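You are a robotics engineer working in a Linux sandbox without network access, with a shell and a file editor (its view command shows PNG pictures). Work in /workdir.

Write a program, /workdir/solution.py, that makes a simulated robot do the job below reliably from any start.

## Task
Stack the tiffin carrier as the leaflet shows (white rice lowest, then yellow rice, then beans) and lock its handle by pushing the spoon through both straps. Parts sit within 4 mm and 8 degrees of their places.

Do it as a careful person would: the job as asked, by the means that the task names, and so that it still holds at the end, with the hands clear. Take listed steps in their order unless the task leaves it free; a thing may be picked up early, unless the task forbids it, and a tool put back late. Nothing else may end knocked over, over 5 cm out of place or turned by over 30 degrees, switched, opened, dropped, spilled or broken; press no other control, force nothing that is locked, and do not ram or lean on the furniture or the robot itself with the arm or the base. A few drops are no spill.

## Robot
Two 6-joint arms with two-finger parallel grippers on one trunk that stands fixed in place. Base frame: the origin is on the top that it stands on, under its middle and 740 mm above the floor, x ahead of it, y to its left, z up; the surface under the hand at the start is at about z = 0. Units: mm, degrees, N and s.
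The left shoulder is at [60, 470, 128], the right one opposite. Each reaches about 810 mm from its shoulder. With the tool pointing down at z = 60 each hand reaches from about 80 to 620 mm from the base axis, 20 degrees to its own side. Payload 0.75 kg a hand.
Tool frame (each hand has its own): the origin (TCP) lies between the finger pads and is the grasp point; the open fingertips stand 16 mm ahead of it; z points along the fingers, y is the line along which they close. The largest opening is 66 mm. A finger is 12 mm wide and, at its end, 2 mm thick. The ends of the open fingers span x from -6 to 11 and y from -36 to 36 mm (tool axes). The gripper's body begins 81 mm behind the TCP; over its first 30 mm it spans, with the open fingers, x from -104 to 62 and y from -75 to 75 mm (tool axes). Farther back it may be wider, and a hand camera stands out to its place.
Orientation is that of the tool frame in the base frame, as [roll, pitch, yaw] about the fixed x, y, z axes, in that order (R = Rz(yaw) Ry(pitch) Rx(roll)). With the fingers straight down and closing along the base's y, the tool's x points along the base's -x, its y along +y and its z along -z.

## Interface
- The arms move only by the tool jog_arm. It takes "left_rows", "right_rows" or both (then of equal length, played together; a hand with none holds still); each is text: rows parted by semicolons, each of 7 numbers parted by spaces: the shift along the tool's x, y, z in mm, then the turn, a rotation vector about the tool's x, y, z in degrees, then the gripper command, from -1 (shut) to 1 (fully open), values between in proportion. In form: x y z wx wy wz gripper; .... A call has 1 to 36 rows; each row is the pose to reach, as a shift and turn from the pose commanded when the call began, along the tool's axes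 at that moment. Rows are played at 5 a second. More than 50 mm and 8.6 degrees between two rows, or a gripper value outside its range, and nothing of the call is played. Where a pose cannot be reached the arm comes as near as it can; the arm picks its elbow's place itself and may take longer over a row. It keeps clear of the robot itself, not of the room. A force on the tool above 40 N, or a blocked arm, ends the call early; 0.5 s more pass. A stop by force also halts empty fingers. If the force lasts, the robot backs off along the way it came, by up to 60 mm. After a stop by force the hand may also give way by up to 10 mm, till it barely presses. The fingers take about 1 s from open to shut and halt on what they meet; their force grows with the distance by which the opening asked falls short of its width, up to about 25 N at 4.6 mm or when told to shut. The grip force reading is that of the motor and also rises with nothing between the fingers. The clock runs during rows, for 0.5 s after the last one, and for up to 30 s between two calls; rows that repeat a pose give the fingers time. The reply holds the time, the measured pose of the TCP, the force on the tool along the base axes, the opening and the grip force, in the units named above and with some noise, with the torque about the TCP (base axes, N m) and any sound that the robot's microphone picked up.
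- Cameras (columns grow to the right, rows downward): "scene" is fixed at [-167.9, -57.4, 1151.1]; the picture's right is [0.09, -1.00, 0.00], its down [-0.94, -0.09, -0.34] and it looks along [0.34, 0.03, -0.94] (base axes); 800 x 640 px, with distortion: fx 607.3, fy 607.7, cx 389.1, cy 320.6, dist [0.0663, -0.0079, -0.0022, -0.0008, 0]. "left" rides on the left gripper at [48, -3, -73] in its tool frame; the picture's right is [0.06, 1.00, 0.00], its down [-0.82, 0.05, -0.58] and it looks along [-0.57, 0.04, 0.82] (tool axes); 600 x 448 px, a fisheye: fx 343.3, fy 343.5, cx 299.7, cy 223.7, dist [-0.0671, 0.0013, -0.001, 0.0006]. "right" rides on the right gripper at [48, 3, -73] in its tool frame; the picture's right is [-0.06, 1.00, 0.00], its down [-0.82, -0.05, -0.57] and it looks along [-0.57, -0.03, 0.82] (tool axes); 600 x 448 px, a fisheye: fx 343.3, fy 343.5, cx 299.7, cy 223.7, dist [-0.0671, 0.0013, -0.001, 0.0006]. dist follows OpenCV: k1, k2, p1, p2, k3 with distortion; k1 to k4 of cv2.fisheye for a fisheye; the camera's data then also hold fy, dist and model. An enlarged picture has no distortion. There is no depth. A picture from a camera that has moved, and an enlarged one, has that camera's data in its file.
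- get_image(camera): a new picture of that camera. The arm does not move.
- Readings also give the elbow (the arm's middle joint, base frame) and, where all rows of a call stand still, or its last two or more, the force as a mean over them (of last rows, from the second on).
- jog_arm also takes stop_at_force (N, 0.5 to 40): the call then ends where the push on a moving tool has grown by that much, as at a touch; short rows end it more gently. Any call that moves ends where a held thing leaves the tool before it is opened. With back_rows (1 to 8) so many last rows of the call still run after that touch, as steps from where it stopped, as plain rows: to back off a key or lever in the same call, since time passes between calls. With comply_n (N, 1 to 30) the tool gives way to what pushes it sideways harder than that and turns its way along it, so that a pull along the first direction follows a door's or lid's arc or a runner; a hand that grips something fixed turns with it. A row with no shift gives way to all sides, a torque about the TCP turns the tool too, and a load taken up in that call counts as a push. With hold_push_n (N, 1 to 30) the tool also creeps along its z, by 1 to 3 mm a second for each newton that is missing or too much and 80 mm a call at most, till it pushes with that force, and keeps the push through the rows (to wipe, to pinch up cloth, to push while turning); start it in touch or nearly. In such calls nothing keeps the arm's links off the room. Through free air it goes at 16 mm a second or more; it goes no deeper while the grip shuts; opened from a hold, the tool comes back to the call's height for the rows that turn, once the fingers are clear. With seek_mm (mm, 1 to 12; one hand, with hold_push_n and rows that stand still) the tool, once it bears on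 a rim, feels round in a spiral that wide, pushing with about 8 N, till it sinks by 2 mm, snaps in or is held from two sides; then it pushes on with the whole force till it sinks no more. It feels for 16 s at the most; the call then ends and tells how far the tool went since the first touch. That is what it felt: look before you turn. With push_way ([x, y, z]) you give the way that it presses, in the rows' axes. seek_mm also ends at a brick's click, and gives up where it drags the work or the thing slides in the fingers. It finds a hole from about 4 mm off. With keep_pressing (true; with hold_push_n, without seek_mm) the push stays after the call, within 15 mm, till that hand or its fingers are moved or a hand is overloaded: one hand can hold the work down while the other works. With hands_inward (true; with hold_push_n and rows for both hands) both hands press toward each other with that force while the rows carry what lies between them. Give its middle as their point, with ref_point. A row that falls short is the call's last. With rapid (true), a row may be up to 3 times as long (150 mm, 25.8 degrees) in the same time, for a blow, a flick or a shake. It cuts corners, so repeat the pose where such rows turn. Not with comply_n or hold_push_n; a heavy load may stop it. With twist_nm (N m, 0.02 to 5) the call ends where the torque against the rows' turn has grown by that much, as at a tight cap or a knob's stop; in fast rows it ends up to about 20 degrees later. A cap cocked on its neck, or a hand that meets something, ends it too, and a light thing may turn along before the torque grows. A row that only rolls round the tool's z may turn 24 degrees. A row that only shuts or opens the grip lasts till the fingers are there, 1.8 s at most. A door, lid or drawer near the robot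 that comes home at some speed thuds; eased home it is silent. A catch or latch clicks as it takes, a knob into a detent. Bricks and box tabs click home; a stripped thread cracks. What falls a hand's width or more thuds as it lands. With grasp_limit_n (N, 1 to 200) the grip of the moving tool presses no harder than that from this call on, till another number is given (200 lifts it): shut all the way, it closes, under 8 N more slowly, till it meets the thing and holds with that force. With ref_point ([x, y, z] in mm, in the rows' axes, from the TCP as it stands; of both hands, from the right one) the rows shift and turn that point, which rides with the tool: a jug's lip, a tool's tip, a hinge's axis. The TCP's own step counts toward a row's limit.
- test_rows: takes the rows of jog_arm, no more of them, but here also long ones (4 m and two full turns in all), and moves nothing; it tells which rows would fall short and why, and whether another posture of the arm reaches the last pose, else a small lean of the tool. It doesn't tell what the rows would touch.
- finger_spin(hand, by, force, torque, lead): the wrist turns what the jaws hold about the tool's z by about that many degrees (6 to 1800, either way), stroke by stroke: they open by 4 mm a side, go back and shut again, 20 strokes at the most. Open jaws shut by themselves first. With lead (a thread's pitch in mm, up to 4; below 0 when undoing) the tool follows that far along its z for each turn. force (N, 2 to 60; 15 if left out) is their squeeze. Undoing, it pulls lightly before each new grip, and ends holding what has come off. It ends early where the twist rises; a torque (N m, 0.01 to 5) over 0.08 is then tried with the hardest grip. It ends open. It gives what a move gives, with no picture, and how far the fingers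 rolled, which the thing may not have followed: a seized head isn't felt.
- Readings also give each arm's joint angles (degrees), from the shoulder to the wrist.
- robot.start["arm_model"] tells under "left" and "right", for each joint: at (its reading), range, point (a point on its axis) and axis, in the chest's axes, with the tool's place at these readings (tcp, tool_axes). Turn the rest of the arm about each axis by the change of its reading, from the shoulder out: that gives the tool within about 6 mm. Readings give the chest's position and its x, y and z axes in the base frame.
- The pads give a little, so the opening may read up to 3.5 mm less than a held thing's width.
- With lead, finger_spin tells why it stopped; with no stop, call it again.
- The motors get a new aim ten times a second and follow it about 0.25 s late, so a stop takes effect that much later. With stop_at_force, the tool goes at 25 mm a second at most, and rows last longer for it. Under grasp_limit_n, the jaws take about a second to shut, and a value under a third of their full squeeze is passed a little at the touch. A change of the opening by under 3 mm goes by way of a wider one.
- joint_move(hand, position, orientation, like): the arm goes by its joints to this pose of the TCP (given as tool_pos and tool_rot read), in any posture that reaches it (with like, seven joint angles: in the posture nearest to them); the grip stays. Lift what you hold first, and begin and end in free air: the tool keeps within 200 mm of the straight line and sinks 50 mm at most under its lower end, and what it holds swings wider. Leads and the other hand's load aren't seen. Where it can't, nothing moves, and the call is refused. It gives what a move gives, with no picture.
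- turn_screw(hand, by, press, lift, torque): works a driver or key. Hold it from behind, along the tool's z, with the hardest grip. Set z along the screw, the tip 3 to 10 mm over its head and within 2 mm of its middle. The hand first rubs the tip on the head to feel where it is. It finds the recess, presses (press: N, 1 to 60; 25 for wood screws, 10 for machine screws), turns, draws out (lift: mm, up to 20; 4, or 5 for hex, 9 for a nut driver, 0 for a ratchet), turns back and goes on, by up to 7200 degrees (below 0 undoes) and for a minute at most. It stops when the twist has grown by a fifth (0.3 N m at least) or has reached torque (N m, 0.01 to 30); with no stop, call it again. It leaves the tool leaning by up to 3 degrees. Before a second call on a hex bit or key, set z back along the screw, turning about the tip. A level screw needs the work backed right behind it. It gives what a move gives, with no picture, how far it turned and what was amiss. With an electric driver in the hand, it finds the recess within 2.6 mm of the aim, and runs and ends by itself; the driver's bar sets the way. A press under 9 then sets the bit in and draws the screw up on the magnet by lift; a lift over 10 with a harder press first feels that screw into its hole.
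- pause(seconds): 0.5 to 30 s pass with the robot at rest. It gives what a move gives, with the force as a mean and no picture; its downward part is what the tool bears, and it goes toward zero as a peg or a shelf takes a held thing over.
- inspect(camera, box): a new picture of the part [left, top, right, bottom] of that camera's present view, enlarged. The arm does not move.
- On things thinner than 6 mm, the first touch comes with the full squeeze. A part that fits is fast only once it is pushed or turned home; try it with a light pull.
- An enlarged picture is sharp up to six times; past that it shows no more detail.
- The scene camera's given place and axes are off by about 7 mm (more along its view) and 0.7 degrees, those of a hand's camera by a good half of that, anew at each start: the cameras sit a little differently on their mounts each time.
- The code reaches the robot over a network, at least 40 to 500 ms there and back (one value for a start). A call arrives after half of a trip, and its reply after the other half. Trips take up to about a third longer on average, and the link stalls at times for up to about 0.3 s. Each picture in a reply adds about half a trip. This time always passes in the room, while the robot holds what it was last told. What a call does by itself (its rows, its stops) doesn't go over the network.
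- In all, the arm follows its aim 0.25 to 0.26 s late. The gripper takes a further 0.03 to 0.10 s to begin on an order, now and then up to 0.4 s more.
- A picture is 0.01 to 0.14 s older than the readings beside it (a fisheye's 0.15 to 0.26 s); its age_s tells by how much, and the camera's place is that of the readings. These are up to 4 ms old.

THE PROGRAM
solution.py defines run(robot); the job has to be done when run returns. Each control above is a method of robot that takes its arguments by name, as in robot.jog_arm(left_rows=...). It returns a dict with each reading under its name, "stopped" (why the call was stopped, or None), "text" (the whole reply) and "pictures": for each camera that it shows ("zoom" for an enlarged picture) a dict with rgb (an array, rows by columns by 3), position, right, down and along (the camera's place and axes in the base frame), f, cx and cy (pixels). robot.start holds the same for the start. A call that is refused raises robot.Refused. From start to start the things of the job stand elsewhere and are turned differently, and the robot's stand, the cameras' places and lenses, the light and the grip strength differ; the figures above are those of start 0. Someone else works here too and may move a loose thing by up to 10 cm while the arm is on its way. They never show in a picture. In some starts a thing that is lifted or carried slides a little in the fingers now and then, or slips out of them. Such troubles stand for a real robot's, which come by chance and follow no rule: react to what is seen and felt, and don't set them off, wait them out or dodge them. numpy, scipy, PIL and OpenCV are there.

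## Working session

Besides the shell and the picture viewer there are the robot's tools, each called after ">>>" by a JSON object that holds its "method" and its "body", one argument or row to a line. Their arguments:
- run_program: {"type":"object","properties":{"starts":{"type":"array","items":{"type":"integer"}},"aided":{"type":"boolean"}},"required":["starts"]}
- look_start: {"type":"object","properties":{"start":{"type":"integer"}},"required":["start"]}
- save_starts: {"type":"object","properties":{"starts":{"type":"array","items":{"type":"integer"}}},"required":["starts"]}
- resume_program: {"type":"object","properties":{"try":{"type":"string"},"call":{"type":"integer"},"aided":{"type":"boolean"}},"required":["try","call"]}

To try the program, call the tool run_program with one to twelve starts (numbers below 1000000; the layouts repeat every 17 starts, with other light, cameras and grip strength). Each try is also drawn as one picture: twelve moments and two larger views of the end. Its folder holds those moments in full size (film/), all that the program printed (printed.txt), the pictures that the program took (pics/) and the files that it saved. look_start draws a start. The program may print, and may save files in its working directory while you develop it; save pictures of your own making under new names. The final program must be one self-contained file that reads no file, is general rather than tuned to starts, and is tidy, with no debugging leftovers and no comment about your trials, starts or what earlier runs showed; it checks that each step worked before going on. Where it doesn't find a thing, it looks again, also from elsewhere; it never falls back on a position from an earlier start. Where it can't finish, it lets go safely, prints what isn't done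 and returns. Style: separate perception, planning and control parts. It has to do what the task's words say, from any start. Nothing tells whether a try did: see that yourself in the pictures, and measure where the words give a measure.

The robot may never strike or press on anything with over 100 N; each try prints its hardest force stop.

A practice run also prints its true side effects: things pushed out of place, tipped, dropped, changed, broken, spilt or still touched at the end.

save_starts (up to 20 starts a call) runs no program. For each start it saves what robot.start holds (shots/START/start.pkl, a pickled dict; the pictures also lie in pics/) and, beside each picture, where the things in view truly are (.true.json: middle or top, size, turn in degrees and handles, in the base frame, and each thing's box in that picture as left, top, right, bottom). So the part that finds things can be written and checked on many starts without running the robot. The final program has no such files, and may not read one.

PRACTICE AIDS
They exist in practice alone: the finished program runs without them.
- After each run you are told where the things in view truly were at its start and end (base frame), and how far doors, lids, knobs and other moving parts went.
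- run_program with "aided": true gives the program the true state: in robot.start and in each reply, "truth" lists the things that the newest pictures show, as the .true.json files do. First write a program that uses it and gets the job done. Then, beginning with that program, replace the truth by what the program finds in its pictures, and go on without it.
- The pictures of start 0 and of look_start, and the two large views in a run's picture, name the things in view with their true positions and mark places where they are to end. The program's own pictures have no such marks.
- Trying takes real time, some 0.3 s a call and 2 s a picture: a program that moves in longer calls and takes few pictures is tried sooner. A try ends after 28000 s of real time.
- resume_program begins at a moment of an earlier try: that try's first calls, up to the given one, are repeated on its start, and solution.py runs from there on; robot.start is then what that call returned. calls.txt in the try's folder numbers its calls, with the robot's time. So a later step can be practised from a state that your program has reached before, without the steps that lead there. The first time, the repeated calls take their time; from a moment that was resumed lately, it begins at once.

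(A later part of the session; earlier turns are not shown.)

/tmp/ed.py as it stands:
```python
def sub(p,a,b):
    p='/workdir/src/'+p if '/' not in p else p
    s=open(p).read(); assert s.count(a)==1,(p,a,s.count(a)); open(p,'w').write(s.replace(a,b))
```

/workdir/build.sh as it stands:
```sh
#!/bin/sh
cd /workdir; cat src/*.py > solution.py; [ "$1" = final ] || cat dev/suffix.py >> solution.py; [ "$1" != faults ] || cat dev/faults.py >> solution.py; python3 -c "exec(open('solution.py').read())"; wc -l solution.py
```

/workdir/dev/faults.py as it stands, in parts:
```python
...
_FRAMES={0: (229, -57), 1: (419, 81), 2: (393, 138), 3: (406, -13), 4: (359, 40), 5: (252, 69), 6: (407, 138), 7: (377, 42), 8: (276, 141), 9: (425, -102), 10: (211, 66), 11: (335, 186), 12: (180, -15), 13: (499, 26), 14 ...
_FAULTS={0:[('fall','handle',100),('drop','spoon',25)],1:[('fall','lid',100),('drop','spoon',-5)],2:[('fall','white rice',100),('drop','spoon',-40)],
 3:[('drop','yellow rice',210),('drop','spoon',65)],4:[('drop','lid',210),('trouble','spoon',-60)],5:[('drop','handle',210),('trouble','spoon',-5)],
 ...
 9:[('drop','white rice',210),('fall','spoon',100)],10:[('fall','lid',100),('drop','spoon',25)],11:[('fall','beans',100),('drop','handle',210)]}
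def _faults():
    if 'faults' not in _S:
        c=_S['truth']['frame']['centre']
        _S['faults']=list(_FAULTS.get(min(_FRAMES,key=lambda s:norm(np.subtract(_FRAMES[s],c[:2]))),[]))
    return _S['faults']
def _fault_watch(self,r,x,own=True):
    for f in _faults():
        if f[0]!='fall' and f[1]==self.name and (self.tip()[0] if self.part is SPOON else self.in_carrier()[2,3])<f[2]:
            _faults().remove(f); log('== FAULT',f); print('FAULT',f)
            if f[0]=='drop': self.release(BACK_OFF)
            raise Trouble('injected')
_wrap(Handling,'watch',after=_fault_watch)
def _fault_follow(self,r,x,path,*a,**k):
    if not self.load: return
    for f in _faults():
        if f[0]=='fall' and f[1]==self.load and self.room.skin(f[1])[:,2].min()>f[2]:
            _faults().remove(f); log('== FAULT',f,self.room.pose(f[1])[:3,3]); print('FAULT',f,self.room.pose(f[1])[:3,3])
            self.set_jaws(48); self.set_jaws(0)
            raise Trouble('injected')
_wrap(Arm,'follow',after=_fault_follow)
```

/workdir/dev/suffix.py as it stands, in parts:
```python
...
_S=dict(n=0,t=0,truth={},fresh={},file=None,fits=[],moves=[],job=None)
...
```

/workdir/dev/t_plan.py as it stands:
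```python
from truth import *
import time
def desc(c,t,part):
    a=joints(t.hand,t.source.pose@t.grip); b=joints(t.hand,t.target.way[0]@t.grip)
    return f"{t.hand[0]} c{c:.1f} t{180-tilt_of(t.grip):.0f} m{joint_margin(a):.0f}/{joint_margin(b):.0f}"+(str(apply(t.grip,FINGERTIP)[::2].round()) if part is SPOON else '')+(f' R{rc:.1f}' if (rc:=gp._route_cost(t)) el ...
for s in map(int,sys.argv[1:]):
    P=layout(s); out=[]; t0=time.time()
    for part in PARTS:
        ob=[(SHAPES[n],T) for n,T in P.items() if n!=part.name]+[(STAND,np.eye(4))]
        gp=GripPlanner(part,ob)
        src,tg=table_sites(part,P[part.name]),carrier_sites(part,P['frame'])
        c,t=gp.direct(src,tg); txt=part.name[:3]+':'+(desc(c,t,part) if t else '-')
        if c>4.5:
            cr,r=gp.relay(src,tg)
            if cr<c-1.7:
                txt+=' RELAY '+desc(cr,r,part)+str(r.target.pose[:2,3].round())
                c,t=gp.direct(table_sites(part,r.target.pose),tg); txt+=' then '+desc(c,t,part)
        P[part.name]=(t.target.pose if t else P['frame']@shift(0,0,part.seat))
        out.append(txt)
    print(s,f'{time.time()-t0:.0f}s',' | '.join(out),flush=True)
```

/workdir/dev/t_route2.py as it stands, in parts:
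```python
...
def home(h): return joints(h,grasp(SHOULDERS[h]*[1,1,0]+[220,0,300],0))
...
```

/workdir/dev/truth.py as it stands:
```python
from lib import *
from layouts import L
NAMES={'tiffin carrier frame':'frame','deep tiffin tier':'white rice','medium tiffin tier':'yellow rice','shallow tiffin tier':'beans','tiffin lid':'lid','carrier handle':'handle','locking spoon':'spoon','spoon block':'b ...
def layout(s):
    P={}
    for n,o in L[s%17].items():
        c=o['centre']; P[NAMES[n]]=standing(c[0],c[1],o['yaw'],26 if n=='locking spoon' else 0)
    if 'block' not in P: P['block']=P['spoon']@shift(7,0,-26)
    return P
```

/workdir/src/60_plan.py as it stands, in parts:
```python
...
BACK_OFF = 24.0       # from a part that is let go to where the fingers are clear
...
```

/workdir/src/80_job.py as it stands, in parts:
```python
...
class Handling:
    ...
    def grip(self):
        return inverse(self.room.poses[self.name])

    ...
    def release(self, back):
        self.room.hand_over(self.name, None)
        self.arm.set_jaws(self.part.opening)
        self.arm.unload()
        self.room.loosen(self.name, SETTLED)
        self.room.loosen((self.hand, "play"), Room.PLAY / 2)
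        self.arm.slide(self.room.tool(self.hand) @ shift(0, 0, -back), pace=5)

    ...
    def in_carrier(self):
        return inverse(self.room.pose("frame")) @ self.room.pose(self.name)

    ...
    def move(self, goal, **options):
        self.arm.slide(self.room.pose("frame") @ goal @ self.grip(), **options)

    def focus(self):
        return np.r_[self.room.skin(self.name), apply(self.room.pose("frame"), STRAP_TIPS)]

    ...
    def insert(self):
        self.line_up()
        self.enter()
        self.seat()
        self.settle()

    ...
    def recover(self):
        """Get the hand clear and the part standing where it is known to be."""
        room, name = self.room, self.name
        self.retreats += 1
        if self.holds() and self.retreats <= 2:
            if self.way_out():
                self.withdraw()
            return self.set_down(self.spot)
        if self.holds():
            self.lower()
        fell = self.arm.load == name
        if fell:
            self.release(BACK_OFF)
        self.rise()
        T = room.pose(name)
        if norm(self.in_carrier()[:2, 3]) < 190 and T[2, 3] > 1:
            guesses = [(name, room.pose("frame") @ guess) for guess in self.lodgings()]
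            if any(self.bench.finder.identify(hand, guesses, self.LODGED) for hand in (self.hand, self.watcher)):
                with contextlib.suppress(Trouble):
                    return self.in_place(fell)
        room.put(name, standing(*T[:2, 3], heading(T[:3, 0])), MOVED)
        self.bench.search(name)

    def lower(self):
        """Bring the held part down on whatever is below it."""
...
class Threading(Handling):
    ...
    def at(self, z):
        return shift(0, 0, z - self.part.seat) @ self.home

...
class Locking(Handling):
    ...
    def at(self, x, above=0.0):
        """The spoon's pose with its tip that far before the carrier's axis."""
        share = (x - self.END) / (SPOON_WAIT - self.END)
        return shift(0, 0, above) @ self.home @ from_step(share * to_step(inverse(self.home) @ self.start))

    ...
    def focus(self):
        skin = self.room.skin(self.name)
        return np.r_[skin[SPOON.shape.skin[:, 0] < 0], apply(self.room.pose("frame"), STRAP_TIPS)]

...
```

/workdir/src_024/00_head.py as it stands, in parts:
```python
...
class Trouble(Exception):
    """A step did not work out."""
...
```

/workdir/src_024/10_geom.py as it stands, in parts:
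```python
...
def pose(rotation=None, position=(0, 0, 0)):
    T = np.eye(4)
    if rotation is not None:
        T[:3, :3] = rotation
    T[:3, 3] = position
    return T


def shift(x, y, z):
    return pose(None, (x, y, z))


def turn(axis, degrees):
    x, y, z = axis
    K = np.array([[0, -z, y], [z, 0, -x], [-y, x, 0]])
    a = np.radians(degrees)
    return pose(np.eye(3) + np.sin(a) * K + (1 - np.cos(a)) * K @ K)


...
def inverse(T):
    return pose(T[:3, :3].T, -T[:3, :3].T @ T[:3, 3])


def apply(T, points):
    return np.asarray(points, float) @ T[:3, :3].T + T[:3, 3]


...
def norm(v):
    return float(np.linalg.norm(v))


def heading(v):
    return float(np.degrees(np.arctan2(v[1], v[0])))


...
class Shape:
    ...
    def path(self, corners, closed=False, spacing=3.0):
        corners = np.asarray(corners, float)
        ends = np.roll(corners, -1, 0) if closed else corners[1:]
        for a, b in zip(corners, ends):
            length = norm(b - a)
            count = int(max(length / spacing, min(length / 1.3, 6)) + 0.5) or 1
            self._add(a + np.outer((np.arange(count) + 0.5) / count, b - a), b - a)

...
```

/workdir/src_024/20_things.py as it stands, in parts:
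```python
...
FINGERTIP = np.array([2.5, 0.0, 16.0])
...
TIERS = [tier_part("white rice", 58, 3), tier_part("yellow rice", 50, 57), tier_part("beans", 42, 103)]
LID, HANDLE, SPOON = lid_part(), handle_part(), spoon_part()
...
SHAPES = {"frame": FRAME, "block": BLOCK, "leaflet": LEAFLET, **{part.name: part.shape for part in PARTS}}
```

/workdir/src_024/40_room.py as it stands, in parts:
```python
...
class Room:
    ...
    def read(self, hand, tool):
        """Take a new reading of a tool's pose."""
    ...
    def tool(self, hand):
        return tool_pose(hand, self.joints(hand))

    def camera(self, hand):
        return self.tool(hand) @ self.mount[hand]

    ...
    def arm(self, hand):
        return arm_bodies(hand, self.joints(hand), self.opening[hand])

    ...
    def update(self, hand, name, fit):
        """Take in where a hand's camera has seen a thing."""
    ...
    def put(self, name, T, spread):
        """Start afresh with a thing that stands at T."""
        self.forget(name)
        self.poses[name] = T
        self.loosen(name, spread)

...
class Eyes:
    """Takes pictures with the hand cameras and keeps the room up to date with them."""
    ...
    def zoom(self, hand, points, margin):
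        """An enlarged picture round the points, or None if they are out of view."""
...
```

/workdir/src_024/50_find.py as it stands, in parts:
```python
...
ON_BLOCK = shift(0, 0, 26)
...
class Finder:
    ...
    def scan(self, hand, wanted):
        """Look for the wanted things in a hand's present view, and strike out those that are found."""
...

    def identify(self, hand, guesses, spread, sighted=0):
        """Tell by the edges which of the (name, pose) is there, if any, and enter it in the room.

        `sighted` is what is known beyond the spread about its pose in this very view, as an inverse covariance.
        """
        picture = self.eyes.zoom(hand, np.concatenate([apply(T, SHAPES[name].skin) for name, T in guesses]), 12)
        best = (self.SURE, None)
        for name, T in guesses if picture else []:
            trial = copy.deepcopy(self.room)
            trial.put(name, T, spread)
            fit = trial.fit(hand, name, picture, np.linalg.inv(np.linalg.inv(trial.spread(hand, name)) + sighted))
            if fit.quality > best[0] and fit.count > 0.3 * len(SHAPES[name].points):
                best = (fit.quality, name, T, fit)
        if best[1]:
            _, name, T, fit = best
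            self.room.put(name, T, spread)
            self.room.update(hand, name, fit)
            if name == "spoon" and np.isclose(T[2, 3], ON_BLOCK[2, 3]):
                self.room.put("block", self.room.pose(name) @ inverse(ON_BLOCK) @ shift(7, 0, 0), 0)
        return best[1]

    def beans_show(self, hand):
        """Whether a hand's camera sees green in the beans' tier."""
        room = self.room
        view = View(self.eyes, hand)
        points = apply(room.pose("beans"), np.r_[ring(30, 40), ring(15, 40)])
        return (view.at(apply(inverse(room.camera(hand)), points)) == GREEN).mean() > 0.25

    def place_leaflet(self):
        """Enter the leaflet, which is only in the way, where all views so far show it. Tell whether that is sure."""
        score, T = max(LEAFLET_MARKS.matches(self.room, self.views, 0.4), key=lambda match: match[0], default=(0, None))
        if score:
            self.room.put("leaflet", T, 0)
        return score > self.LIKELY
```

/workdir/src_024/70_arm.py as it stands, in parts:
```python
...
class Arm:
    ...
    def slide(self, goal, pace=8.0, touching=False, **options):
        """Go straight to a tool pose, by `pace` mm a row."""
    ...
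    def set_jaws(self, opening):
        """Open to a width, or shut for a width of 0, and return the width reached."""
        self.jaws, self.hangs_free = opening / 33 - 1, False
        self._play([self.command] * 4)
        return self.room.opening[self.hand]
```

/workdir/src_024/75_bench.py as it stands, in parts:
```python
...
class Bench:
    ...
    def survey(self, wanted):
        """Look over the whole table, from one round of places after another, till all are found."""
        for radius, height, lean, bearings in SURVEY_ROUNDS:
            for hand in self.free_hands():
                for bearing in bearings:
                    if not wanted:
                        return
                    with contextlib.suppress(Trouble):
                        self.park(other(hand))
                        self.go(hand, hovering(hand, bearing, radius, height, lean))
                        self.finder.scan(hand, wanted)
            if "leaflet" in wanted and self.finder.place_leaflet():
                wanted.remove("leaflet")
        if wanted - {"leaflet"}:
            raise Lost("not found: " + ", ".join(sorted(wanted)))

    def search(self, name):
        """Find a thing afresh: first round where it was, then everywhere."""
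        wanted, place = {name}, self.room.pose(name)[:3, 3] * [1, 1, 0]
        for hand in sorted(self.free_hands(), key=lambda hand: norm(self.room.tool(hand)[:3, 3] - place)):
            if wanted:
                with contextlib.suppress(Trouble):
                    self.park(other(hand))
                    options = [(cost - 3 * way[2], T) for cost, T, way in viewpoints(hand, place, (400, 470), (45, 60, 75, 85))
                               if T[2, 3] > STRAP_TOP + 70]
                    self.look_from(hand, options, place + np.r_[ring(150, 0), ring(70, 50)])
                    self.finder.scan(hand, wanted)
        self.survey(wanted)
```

View /tmp/o117.png

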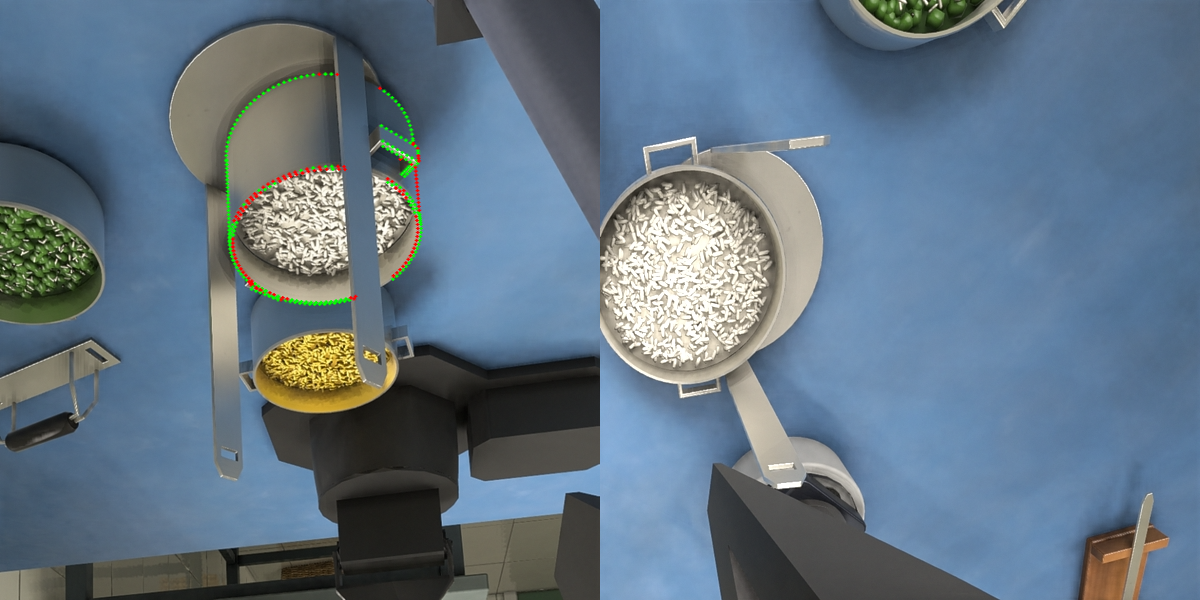

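```bash
cd /workdir; cat > /tmp/e3.py <<'E'
import sys; sys.path.insert(0,'/tmp')
from ed import sub
sub('50_find.py','''    def identify(self, hand, guesses, spread, sighted=0):
        """Tell by the edges which of the (name, pose) is there, if any, and enter it in the room.

        `sighted` is what is known beyond the spread about its pose in this very view, as an inverse covariance.
        """
        picture = self.eyes.zoom(hand, np.concatenate([apply(T, SHAPES[name].skin) for name, T in guesses]), 12)
        best = (self.SURE, None)
        for name, T in guesses if picture else []:
''','''    def _best_fit(self, hand, focus, guesses, spread, sighted):
        """The (quality, name, pose, fit) of the guess that best suits a picture of the (name, pose) in focus."""
        picture = self.eyes.zoom(hand, np.concatenate([apply(T, SHAPES[name].skin) for name, T in focus]), 12)
        best = (0, None, None, None)
        for name, T in guesses if picture else []:
''')
sub('50_find.py','''        if best[1]:
            _, name, T, fit = best
            self.room.put(name, T, spread)
            self.room.update(hand, name, fit)
            if name == "spoon" and np.isclose(T[2, 3], ON_BLOCK[2, 3]):
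                self.room.put("block", self.room.pose(name) @ inverse(ON_BLOCK) @ shift(7, 0, 0), 0)
        return best[1]
''','''        return best

    def identify(self, hand, guesses, spread, sighted=0):
        """Tell by the edges which of the (name, pose) is there, if any, and enter it in the room.

        `sighted` is what is known beyond the spread about its pose in this very view, as an inverse covariance.
        """
        room = self.room
        quality, name, T, fit = self._best_fit(hand, guesses, guesses, spread, sighted)
        if Eyes.GOOD_FIT < quality < self.SURE:
            closer = [(name, room.camera(hand) @ fit.T)]
            quality, name, T, fit = self._best_fit(hand, closer, [(name, T)], spread, sighted)
        if quality < self.SURE:
            return None
        room.put(name, T, spread)
        room.update(hand, name, fit)
        if name == "spoon" and np.isclose(T[2, 3], ON_BLOCK[2, 3]):
            room.put("block", room.pose(name) @ inverse(ON_BLOCK) @ shift(7, 0, 0), 0)
        return name
''')
sub('75_bench.py','''    def search(self, name):
        """Find a thing afresh: first round where it was, then everywhere."""
''','''    def search(self, name, guesses=(), spread=None):
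        """Find a thing afresh: first round where it was and at the guesses, then everywhere."""
''')
sub('75_bench.py','''                    self.finder.scan(hand, wanted)
        self.survey(wanted)
''','''                    self.finder.scan(hand, wanted)
                    if wanted and guesses:
                        wanted.discard(self.finder.identify(hand, guesses, spread))
        self.survey(wanted)
''')
sub('80_job.py','''        T = room.pose(name)
        if norm(self.in_carrier()[:2, 3]) < 190 and T[2, 3] > 1:
''','''        T, guesses = room.pose(name), []
        if norm(self.in_carrier()[:2, 3]) < 190 and T[2, 3] > 1:
''')
sub('80_job.py','''        self.bench.search(name)

    def lower''','''        self.bench.search(name, guesses, self.LODGED)

    def lower''')
E
python3 /tmp/e3.py; grep -n "def identify" -B14 -A20 src/50_find.py; grep -h "== identify" runs/02[14]*/log.txt | python3 -c "
import sys,re,collections
c=collections.Counter()
for l in sys.stdin:
    q=[float(x) for x in re.findall(r'\b0\.\d\d\b',l.split(']',2)[-1])]
    if q and 'None' in l and max(q)>0.38: print(l.strip()[:150])
"
```

```text
174-            self.eyes.look(hand, [name], margin=40, jolts={name: MOVED})
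175-
176-    def _best_fit(self, hand, focus, guesses, spread, sighted):
177-        """The (quality, name, pose, fit) of the guess that best suits a picture of the (name, pose) in focus."""
178-        picture = self.eyes.zoom(hand, np.concatenate([apply(T, SHAPES[name].skin) for name, T in focus]), 12)
179-        best = (0, None, None, None)
180-        for name, T in guesses if picture else []:
181-            trial = copy.deepcopy(self.room)
182-            trial.put(name, T, spread)
183-            fit = trial.fit(hand, name, picture, np.linalg.inv(np.linalg.inv(trial.spread(hand, name)) + sighted))
184-            if fit.quality > best[0] and fit.count > 0.3 * len(SHAPES[name].points):
185-                best = (fit.quality, name, T, fit)
186-        return best
187-
188:    def identify(self, hand, guesses, spread, sighted=0):
189-        """Tell by the edges which of the (name, pose) is there, if any, and enter it in the room.
190-
191-        `sighted` is what is known beyond the spread about its pose in this very view, as an inverse covariance.
192-        """
193-        room = self.room
194-        quality, name, T, fit = self._best_fit(hand, guesses, guesses, spread, sighted)
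195-        if Eyes.GOOD_FIT < quality < self.SURE:
196-            closer = [(name, room.camera(hand) @ fit.T)]
197-            quality, name, T, fit = self._best_fit(hand, closer, [(name, T)], spread, sighted)
198-        if quality < self.SURE:
199-            return None
200-        room.put(name, T, spread)
201-        room.update(hand, name, fit)
202-        if name == "spoon" and np.isclose(T[2, 3], ON_BLOCK[2, 3]):
203-            room.put("block", room.pose(name) @ inverse(ON_BLOCK) @ shift(7, 0, 0), 0)
204-        return name
205-
206-    def beans_show(self, hand):
207-        """Whether a hand's camera sees green in the beans' tier."""
208-        room = self.room
[ 67   126] == identify None [ 92.  142.4]  white rice: n345 0.42 0.33 0.32 0.26
[  9    10] == identify None [385. -20.]  white rice: n130 0.31 0.30 0.30 0.30 lid: n55 0.51 frame: n57 0.71 0.70 0.70 0.69
[ 14    17] == identify None [185. -10.]  frame: n177 0.73 0.73 0.73 0.66 lid: n81 0.41
[ 24    40] == identify None [ 250. -245.]  spoon: n14 0.50
[ 18    27] == identify None [ 325. -250.]  lid: n74 0.84
[ 14    23] == identify None [175.  -5.]  lid: n54 0.47
[342   581] == identify None [309.9 224.9]  handle: n375 0.40 0.11
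[347   593] == identify None [309.9 229.9]  handle: n437 0.46 0.11
[ 24    34] == identify None [-5.  0.]  lid: n57 0.55
```

```bash
cd /workdir; cp dev/faults.py dev/faults_old.py; python3 - <<'E'
s=open('/workdir/dev/faults.py').read()
a=s.index('_FAULTS='); b=s.index('def _faults')
s=s[:a]+'''_FAULTS={15:[('askew','white rice',215,30,0),('askew','yellow rice',215,27,5)],0:[('toss','white rice',215,-30,0),('toss','yellow rice',215,27,0)],1:[('askew','white rice',215,60,40)],
 2:[('askew','white rice',215,85,-20)],4:[('askew','yellow rice',215,28,0)],5:[('toss','yellow rice',215,-28,0)],8:[('askew','beans',215,28,0)],
 9:[('askew','white rice',215,45,-20)],10:[('askew','lid',215,25,0)],11:[('toss','beans',215,-25,0)],12:[('toss','lid',215,-20,0),('askew','handle',215,30,0)],
 16:[('askew','white rice',215,32,0)]}
'''+s[b:]
s=s.replace("""            if f[0]=='drop': self.release(BACK_OFF)
""","""            if f[0]=='drop': self.release(BACK_OFF)
            if f[0] in ('askew','toss'):
                side=np.sign(apply(self.grip(),FINGERTIP)[1]) if self.part in TIERS else 1
                off=(turn(Z,-heading(self.home[:3,0])) if self.part is LID else np.eye(4))
                goal=lambda z:self.at(z)@off@shift(0,side*f[3],0)@turn(Z,f[4])@inverse(off)
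                self.move(goal(200),pace=5)
                if f[0]=='askew':
                    for z in np.linspace(200,self.part.seat+9,4)[1:]: self.move(goal(z),pace=6)
                self.arm.set_jaws(self.part.opening); self.arm.slide(shift(0,0,min(60,250-self.room.tool(self.hand)[2,3]))@self.room.tool(self.hand)); self.arm.set_jaws(0)
                _S['done']=not _faults()
""")
s+='''
def _fault_done(bench,part,f=add_part):
    f(bench,part)
    if _S.get('done'): raise Trouble('faults are through')
add_part=_fault_done
'''
open('/workdir/dev/faults.py','w').write(s)
E
./build.sh faults; cd dev; python3 t_plan.py 14
```

```text
2465 solution.py
14 96s whi:l c0.5 t0 m22/22 | yel:l c0.3 t0 m26/23 | bea:l c0.1 t0 m32/25 | lid:r c5.2 t24 m28/20 RELAY r c3.1 t0 m37/49[ 120. -100.] then l c3.1 t8 m21/32 | han:l c0.1 t0 m30/18 | spo:- RELAY r c16.4 t16 m28/48[-34.  -6.][ 220. -100.] then l c10.6 t0 m14/11[41. -7.] R1.6
```

>>> {"method": "run_program", "body": {
  "starts": [204,205,206,208,209,212,213,214,215,216,219,220],
  "aided": true
}}

```text
start 204: the program ran to its end; ended at 530 s after 245 calls; force stops 0; side effects: tiffin medium was dropped, not set down; tiffin deep was dropped, not set down; picture: runs/025_start204/film.png
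truly, at the start (base frame, mm): tiffin carrier frame middle [229.0, -57.0, 92.0], turned -44.0 degrees; deep tiffin tier middle [328.0, -232.0, 29.0], turned -95.0 degrees; medium tiffin tier middle [278.0, 173.0, 25.0], turned 11.0 degrees; shallow tiffin tier middle [408.0, -34.0, 21.0], turned 143.0 degrees; tiffin lid middle [308.0, -496.0, 12.0], turned 117.0 degrees; carrier handle middle [445.0, 254.0, 29.0], turned 108.0 degrees; locking spoon middle [193.0, -303.0, 23.0], turned -116.0 degrees; spoon block middle [190.0, -310.0, 12.0], turned -116.0 degrees; leaflet middle [595.0, -394.0, 133.0], turned -91.0 degrees
truly, at the end (base frame, mm): tiffin carrier frame middle [228.0, -57.0, 92.0], turned -44.0 degrees; deep tiffin tier middle [226.0, -57.0, 32.0], turned -43.0 degrees; medium tiffin tier middle [226.0, -57.0, 82.0], turned -43.0 degrees; shallow tiffin tier middle [408.0, -34.0, 21.0], turned 143.0 degrees; tiffin lid middle [308.0, -496.0, 12.0], turned 117.0 degrees; carrier handle middle [445.0, 254.0, 29.0], turned 108.0 degrees; locking spoon middle [193.0, -303.0, 23.0], turned -116.0 degrees; spoon block middle [190.0, -310.0, 12.0], turned -116.0 degrees; leaflet middle [595.0, -394.0, 133.0], turned -91.0 degrees
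Trouble with the white rice: the white rice is not where it was
FAULT ('toss', 'white rice', 215, -30, 0)
Trouble with the white rice: injected
FAULT ('toss', 'yellow rice', 215, 27, 0)
Trouble with the yellow rice: injected
Giving up: faults are through
Not in the carrier: beans, lid, handle, spoon
calls 245 sim 529s real 1321s

start 205: the program ran to its end; ended at 362 s after 170 calls; force stops 0; side effects: none; picture: runs/025_start205/film.png
truly, at the start (base frame, mm): tiffin carrier frame middle [419.0, 81.0, 92.0], turned 178.0 degrees; deep tiffin tier middle [245.0, 15.0, 29.0], turned -180.0 degrees; medium tiffin tier middle [381.0, 474.0, 25.0], turned 61.0 degrees; shallow tiffin tier middle [115.0, 199.0, 21.0], turned -57.0 degrees; tiffin lid middle [322.0, -211.0, 12.0], turned -52.0 degrees; carrier handle middle [516.0, 305.0, 29.0], turned -31.0 degrees; locking spoon middle [158.0, -272.0, 23.0], turned -70.0 degrees; spoon block middle [161.0, -279.0, 12.0], turned -70.0 degrees; leaflet middle [625.0, -238.0, 133.0], turned -97.0 degrees
truly, at the end (base frame, mm): tiffin carrier frame middle [419.0, 82.0, 92.0], turned 178.0 degrees; deep tiffin tier middle [418.0, 82.0, 32.0], turned 178.0 degrees; medium tiffin tier middle [381.0, 474.0, 25.0], turned 61.0 degrees; shallow tiffin tier middle [115.0, 199.0, 21.0], turned -57.0 degrees; tiffin lid middle [322.0, -211.0, 12.0], turned -52.0 degrees; carrier handle middle [516.0, 305.0, 29.0], turned -31.0 degrees; locking spoon middle [158.0, -272.0, 23.0], turned -70.0 degrees; spoon block middle [161.0, -279.0, 12.0], turned -70.0 degrees
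Trouble with the white rice: the white rice is not where it was
FAULT ('askew', 'white rice', 215, 60, 40)
Trouble with the white rice: injected
Trouble with the white rice: the left arm was stopped: stopped in row 1 (left hand): the held thing left the tool; the commanded pose is now the measured one
Giving up: faults are through
Not in the carrier: yellow rice, beans, lid, handle, spoon
calls 170 sim 362s real 696s

start 206: the program ran to its end; ended at 309 s after 149 calls; force stops 0; side effects: none; picture: runs/025_start206/film.png
truly, at the start (base frame, mm): tiffin carrier frame middle [393.0, 138.0, 92.0], turned 102.0 degrees; deep tiffin tier middle [159.0, -52.0, 29.0], turned 80.0 degrees; medium tiffin tier middle [266.0, 472.0, 25.0], turned -158.0 degrees; shallow tiffin tier middle [203.0, 165.0, 21.0], turned 22.0 degrees; tiffin lid middle [307.0, -100.0, 12.0], turned 0.0 degrees; carrier handle middle [242.0, 312.0, 29.0], turned 141.0 degrees; locking spoon middle [64.0, -258.0, 23.0], turned -93.0 degrees; leaflet middle [528.0, -236.0, 133.0], turned -95.0 degrees; spoon block middle [63.0, -265.0, 12.0], turned -93.0 degrees
truly, at the end (base frame, mm): tiffin carrier frame middle [393.0, 138.0, 92.0], turned 102.0 degrees; deep tiffin tier middle [394.0, 138.0, 32.0], turned -78.0 degrees; medium tiffin tier middle [266.0, 472.0, 25.0], turned -158.0 degrees; shallow tiffin tier middle [203.0, 165.0, 21.0], turned 22.0 degrees; tiffin lid middle [307.0, -100.0, 12.0], turned 0.0 degrees; carrier handle middle [242.0, 312.0, 29.0], turned 141.0 degrees; locking spoon middle [64.0, -258.0, 23.0], turned -93.0 degrees; leaflet middle [528.0, -236.0, 133.0], turned -95.0 degrees; spoon block middle [63.0, -265.0,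 12.0], turned -93.0 degrees
FAULT ('askew', 'white rice', 215, 85, -20)
Trouble with the white rice: injected
Giving up: faults are through
Not in the carrier: yellow rice, beans, lid, handle, spoon
calls 149 sim 309s real 715s

start 208: the program ran to its end; ended at 352 s after 195 calls; force stops 0; side effects: none; picture: runs/025_start208/film.png
truly, at the start (base frame, mm): tiffin carrier frame middle [359.0, 40.0, 92.0], turned 166.0 degrees; deep tiffin tier middle [200.0, -96.0, 29.0], turned -98.0 degrees; medium tiffin tier middle [468.0, 377.0, 25.0], turned 64.0 degrees; shallow tiffin tier middle [279.0, 286.0, 21.0], turned 131.0 degrees; tiffin lid middle [374.0, -184.0, 12.0], turned -178.0 degrees; carrier handle middle [484.0, 159.0, 29.0], turned 95.0 degrees; locking spoon middle [264.0, -348.0, 23.0], turned -77.0 degrees; spoon block middle [265.0, -355.0, 12.0], turned -77.0 degrees; leaflet middle [658.0, -228.0, 133.0], turned -91.0 degrees
truly, at the end (base frame, mm): tiffin carrier frame middle [359.0, 40.0, 92.0], turned 166.0 degrees; deep tiffin tier middle [361.0, 39.0, 32.0], turned -14.0 degrees; medium tiffin tier middle [360.0, 40.0, 82.0], turned -14.0 degrees; shallow tiffin tier middle [279.0, 286.0, 21.0], turned 131.0 degrees; tiffin lid middle [374.0, -184.0, 12.0], turned -178.0 degrees; carrier handle middle [484.0, 159.0, 29.0], turned 95.0 degrees; locking spoon middle [264.0, -348.0, 23.0], turned -77.0 degrees; spoon block middle [265.0, -355.0, 12.0], turned -77.0 degrees
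Trouble with the white rice: the white rice is not where it was
FAULT ('askew', 'yellow rice', 215, 28, 0)
Trouble with the yellow rice: injected
Giving up: faults are through
Not in the carrier: beans, lid, handle, spoon
calls 195 sim 352s real 713s

start 209: the program ran to its end; ended at 362 s after 201 calls; force stops 0; side effects: none; picture: runs/025_start209/film.png
truly, at the start (base frame, mm): tiffin carrier frame middle [252.0, 69.0, 92.0], turned -59.0 degrees; deep tiffin tier middle [206.0, -128.0, 29.0], turned 95.0 degrees; medium tiffin tier middle [379.0, 419.0, 25.0], turned -61.0 degrees; shallow tiffin tier middle [74.0, 232.0, 21.0], turned 60.0 degrees; tiffin lid middle [358.0, -119.0, 12.0], turned 59.0 degrees; carrier handle middle [365.0, 248.0, 29.0], turned 14.0 degrees; locking spoon middle [287.0, -357.0, 23.0], turned -109.0 degrees; leaflet middle [579.0, -233.0, 133.0], turned -92.0 degrees; spoon block middle [284.0, -364.0, 12.0], turned -109.0 degrees
truly, at the end (base frame, mm): tiffin carrier frame middle [253.0, 69.0, 92.0], turned -59.0 degrees; deep tiffin tier middle [252.0, 70.0, 32.0], turned -60.0 degrees; medium tiffin tier middle [254.0, 70.0, 82.0], turned -60.0 degrees; shallow tiffin tier middle [74.0, 232.0, 21.0], turned 60.0 degrees; tiffin lid middle [358.0, -119.0, 12.0], turned 59.0 degrees; carrier handle middle [365.0, 248.0, 29.0], turned 14.0 degrees; locking spoon middle [287.0, -357.0, 23.0], turned -109.0 degrees; spoon block middle [284.0, -364.0, 12.0], turned -109.0 degrees; leaflet middle [579.0, -233.0, 133.0], turned -92.0 degrees
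FAULT ('toss', 'yellow rice', 215, -28, 0)
Trouble with the yellow rice: injected
Giving up: faults are through
Not in the carrier: beans, lid, handle, spoon
calls 201 sim 362s real 799s

start 212: the program ran to its end; ended at 413 s after 223 calls; force stops 0; side effects: none; picture: runs/025_start212/film.png
truly, at the start (base frame, mm): tiffin carrier frame middle [276.0, 141.0, 92.0], turned -77.0 degrees; deep tiffin tier middle [387.0, -53.0, 29.0], turned -152.0 degrees; medium tiffin tier middle [360.0, 470.0, 25.0], turned 172.0 degrees; shallow tiffin tier middle [469.0, 120.0, 21.0], turned 29.0 degrees; tiffin lid middle [312.0, -250.0, 12.0], turned -137.0 degrees; carrier handle middle [253.0, 303.0, 29.0], turned 15.0 degrees; locking spoon middle [142.0, -152.0, 23.0], turned -98.0 degrees; spoon block middle [141.0, -159.0, 12.0], turned -98.0 degrees; leaflet middle [612.0, -202.0, 133.0], turned -90.0 degrees
truly, at the end (base frame, mm): tiffin carrier frame middle [278.0, 140.0, 92.0], turned -77.0 degrees; deep tiffin tier middle [279.0, 139.0, 32.0], turned 103.0 degrees; medium tiffin tier middle [279.0, 139.0, 82.0], turned 103.0 degrees; shallow tiffin tier middle [279.0, 139.0, 124.0], turned -77.0 degrees; tiffin lid middle [312.0, -250.0, 12.0], turned -137.0 degrees; carrier handle middle [253.0, 303.0, 29.0], turned 15.0 degrees; locking spoon middle [142.0, -152.0, 23.0], turned -98.0 degrees
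FAULT ('askew', 'beans', 215, 28, 0)
Trouble with the beans: injected
Giving up: faults are through
Not in the carrier: lid, handle, spoon
calls 223 sim 413s real 813s

start 213: the program ran to its end; ended at 254 s after 141 calls; force stops 0; side effects: none; picture: runs/025_start213/film.png
truly, at the start (base frame, mm): tiffin carrier frame middle [425.0, -102.0, 92.0], turned 159.0 degrees; deep tiffin tier middle [168.0, -12.0, 29.0], turned 167.0 degrees; medium tiffin tier middle [273.0, 491.0, 25.0], turned 175.0 degrees; shallow tiffin tier middle [328.0, 330.0, 21.0], turned -101.0 degrees; tiffin lid middle [415.0, -344.0, 12.0], turned 19.0 degrees; carrier handle middle [261.0, 111.0, 29.0], turned 19.0 degrees; locking spoon middle [295.0, -271.0, 23.0], turned -97.0 degrees; spoon block middle [294.0, -278.0, 12.0], turned -97.0 degrees; leaflet middle [651.0, -204.0, 133.0], turned -90.0 degrees
truly, at the end (base frame, mm): tiffin carrier frame middle [427.0, -98.0, 92.0], turned 160.0 degrees; deep tiffin tier middle [427.0, -97.0, 32.0], turned 160.0 degrees; medium tiffin tier middle [273.0, 491.0, 25.0], turned 175.0 degrees; shallow tiffin tier middle [328.0, 330.0, 21.0], turned -101.0 degrees; tiffin lid middle [415.0, -344.0, 12.0], turned 19.0 degrees; carrier handle middle [261.0, 111.0, 29.0], turned 19.0 degrees; locking spoon middle [295.0, -271.0, 23.0], turned -97.0 degrees; spoon block middle [294.0, -278.0, 12.0], turned -97.0 degrees
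FAULT ('askew', 'white rice', 215, 45, -20)
Trouble with the white rice: injected
Giving up: faults are through
Not in the carrier: yellow rice, beans, lid, handle, spoon
calls 141 sim 254s real 473s

start 214: the program ran to its end; ended at 712 s after 359 calls; force stops 0; side effects: none; picture: runs/025_start214/film.png
truly, at the start (base frame, mm): tiffin carrier frame middle [211.0, 66.0, 92.0], turned 106.0 degrees; deep tiffin tier middle [194.0, -116.0, 29.0], turned -2.0 degrees; medium tiffin tier middle [252.0, 409.0, 25.0], turned -175.0 degrees; shallow tiffin tier middle [523.0, 15.0, 21.0], turned 146.0 degrees; tiffin lid middle [350.0, -114.0, 12.0], turned -8.0 degrees; carrier handle middle [340.0, 279.0, 29.0], turned -39.0 degrees; locking spoon middle [298.0, -323.0, 23.0], turned -89.0 degrees; spoon block middle [298.0, -330.0, 12.0], turned -89.0 degrees; leaflet middle [555.0, -321.0, 133.0], turned -86.0 degrees
truly, at the end (base frame, mm): tiffin carrier frame middle [213.0, 68.0, 92.0], turned 108.0 degrees; deep tiffin tier middle [213.0, 67.0, 32.0], turned -73.0 degrees; medium tiffin tier middle [213.0, 68.0, 82.0], turned -71.0 degrees; shallow tiffin tier middle [212.0, 68.0, 124.0], turned 69.0 degrees; tiffin lid middle [213.0, 68.0, 153.0], turned -52.0 degrees; carrier handle middle [340.0, 279.0, 29.0], turned -39.0 degrees; locking spoon middle [298.0, -323.0, 23.0], turned -89.0 degrees; spoon block middle [298.0, -330.0, 12.0], turned -89.0 degrees; leaflet middle [555.0, -321.0, 133.0], turned -86.0 degrees
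Trouble with the white rice: the left arm was stopped: stopped in row 8 (left hand): the held thing left the tool; the commanded pose is now the measured one
Trouble with the yellow rice: the left arm was stopped: stopped in row 16 (left hand): the held thing left the tool; the commanded pose is now the measured one
FAULT ('askew', 'lid', 215, 25, 0)
Trouble with the lid: injected
Giving up: faults are through
Not in the carrier: handle, spoon
calls 359 sim 712s real 1699s

start 215: the program ran to its end; ended at 407 s after 276 calls; force stops 0; side effects: none; picture: runs/025_start215/film.png
truly, at the start (base frame, mm): tiffin carrier frame middle [335.0, 187.0, 92.0], turned 13.0 degrees; deep tiffin tier middle [292.0, 29.0, 29.0], turned -171.0 degrees; medium tiffin tier middle [405.0, 522.0, 25.0], turned -177.0 degrees; shallow tiffin tier middle [229.0, 338.0, 21.0], turned -91.0 degrees; tiffin lid middle [355.0, -178.0, 12.0], turned -58.0 degrees; carrier handle middle [464.0, 347.0, 29.0], turned -83.0 degrees; locking spoon middle [132.0, -142.0, 23.0], turned -117.0 degrees; spoon block middle [129.0, -148.0, 12.0], turned -117.0 degrees; leaflet middle [620.0, -246.0, 133.0], turned -99.0 degrees
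truly, at the end (base frame, mm): tiffin carrier frame middle [382.0, 239.0, 92.0], turned 12.0 degrees; deep tiffin tier middle [383.0, 239.0, 32.0], turned 12.0 degrees; medium tiffin tier middle [384.0, 239.0, 82.0], turned -168.0 degrees; shallow tiffin tier middle [384.0, 238.0, 124.0], turned -168.0 degrees; tiffin lid middle [355.0, -178.0, 12.0], turned -58.0 degrees; carrier handle middle [464.0, 347.0, 29.0], turned -83.0 degrees; locking spoon middle [132.0, -142.0, 23.0], turned -117.0 degrees
FAULT ('toss', 'beans', 215, -25, 0)
Trouble with the beans: injected
Giving up: faults are through
Not in the carrier: lid, handle, spoon
calls 276 sim 407s real 878s

start 216: the program ran to its end; ended at 601 s after 347 calls; force stops 0; side effects: none; picture: runs/025_start216/film.png
truly, at the start (base frame, mm): tiffin carrier frame middle [180.0, -15.0, 92.0], turned -11.0 degrees; deep tiffin tier middle [497.0, 144.0, 29.0], turned 101.0 degrees; medium tiffin tier middle [502.0, 346.0, 25.0], turned 90.0 degrees; shallow tiffin tier middle [310.0, 241.0, 21.0], turned -155.0 degrees; tiffin lid middle [421.0, -85.0, 12.0], turned 173.0 degrees; carrier handle middle [348.0, 103.0, 29.0], turned 6.0 degrees; locking spoon middle [284.0, -215.0, 23.0], turned -113.0 degrees; spoon block middle [281.0, -222.0, 12.0], turned -113.0 degrees; leaflet middle [647.0, -182.0, 133.0], turned -94.0 degrees
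truly, at the end (base frame, mm): tiffin carrier frame middle [180.0, -15.0, 92.0], turned -11.0 degrees; deep tiffin tier middle [180.0, -16.0, 32.0], turned -11.0 degrees; medium tiffin tier middle [180.0, -16.0, 82.0], turned -11.0 degrees; shallow tiffin tier middle [180.0, -16.0, 124.0], turned 169.0 degrees; tiffin lid middle [181.0, -15.0, 153.0], turned -19.0 degrees; carrier handle middle [179.0, -15.0, 194.0], turned -11.0 degrees; locking spoon middle [284.0, -215.0, 23.0], turned -113.0 degrees; spoon block middle [281.0, -222.0, 12.0], turned -113.0 degrees
FAULT ('toss', 'lid', 215, -20, 0)
Trouble with the lid: injected
FAULT ('askew', 'handle', 215, 30, 0)
Trouble with the handle: injected
Giving up: faults are through
Not in the carrier: spoon
calls 347 sim 601s real 1136s

start 219: the program ran to its end; ended at 851 s after 374 calls; force stops 0; side effects: none; picture: runs/025_start219/film.png
truly, at the start (base frame, mm): tiffin carrier frame middle [97.0, 143.0, 92.0], turned 43.0 degrees; deep tiffin tier middle [244.0, -63.0, 29.0], turned 84.0 degrees; medium tiffin tier middle [95.0, 312.0, 25.0], turned -172.0 degrees; shallow tiffin tier middle [263.0, 172.0, 21.0], turned -90.0 degrees; tiffin lid middle [269.0, -341.0, 12.0], turned 14.0 degrees; carrier handle middle [323.0, 339.0, 29.0], turned 19.0 degrees; locking spoon middle [118.0, -296.0, 23.0], turned -124.0 degrees; leaflet middle [492.0, -119.0, 133.0], turned -94.0 degrees; spoon block middle [114.0, -302.0, 12.0], turned -124.0 degrees
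truly, at the end (base frame, mm): tiffin carrier frame middle [103.0, 132.0, 92.0], turned 43.0 degrees; deep tiffin tier middle [104.0, 130.0, 32.0], turned -137.0 degrees; medium tiffin tier middle [104.0, 130.0, 82.0], turned 43.0 degrees; shallow tiffin tier middle [263.0, 172.0, 21.0], turned -90.0 degrees; tiffin lid middle [269.0, -341.0, 12.0], turned 14.0 degrees; carrier handle middle [323.0, 339.0, 29.0], turned 19.0 degrees; locking spoon middle [118.0, -296.0, 23.0], turned -124.0 degrees; spoon block middle [114.0, -302.0, 12.0], turned -124.0 degrees
FAULT ('askew', 'white rice', 215, 30, 0)
Trouble with the white rice: injected
Trouble with the white rice: the white rice catches in the carrier
Trouble with the white rice: the white rice catches in the carrier
Trouble with the white rice: the white rice catches in the carrier
Trouble with the white rice: the white rice catches in the carrier
Trouble with the white rice: the white rice catches in the carrier
Trouble with the white rice: the right arm does not reach
Trouble with the white rice: the right arm does not reach
FAULT ('askew', 'yellow rice', 215, 27, 5)
Trouble with the yellow rice: injected
Giving up: faults are through
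Not in the carrier: beans, lid, handle, spoon
calls 374 sim 850s real 1585s

start 220: the program ran to its end; ended at 307 s after 155 calls; force stops 0; side effects: none; picture: runs/025_start220/film.png
truly, at the start (base frame, mm): tiffin carrier frame middle [401.0, -5.0, 92.0], turned -112.0 degrees; deep tiffin tier middle [412.0, -397.0, 29.0], turned -16.0 degrees; medium tiffin tier middle [323.0, 440.0, 25.0], turned 71.0 degrees; shallow tiffin tier middle [223.0, -6.0, 21.0], turned 104.0 degrees; tiffin lid middle [401.0, -191.0, 12.0], turned 16.0 degrees; carrier handle middle [159.0, 166.0, 29.0], turned 32.0 degrees; locking spoon middle [286.0, -196.0, 23.0], turned -96.0 degrees; spoon block middle [286.0, -203.0, 12.0], turned -96.0 degrees; leaflet middle [655.0, -271.0, 133.0], turned -90.0 degrees
truly, at the end (base frame, mm): tiffin carrier frame middle [398.0, -5.0, 92.0], turned -129.0 degrees; deep tiffin tier middle [399.0, -4.0, 32.0], turned -129.0 degrees; medium tiffin tier middle [323.0, 440.0, 25.0], turned 71.0 degrees; shallow tiffin tier middle [223.0, -6.0, 21.0], turned 104.0 degrees; tiffin lid middle [401.0, -191.0, 12.0], turned 16.0 degrees; carrier handle middle [159.0, 166.0, 29.0], turned 32.0 degrees; locking spoon middle [286.0, -196.0, 23.0], turned -96.0 degrees; spoon block middle [286.0, -203.0, 12.0], turned -96.0 degrees
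FAULT ('askew', 'white rice', 215, 32, 0)
Trouble with the white rice: injected
Giving up: faults are through
Not in the carrier: yellow rice, beans, lid, handle, spoon
calls 155 sim 307s real 578s
```

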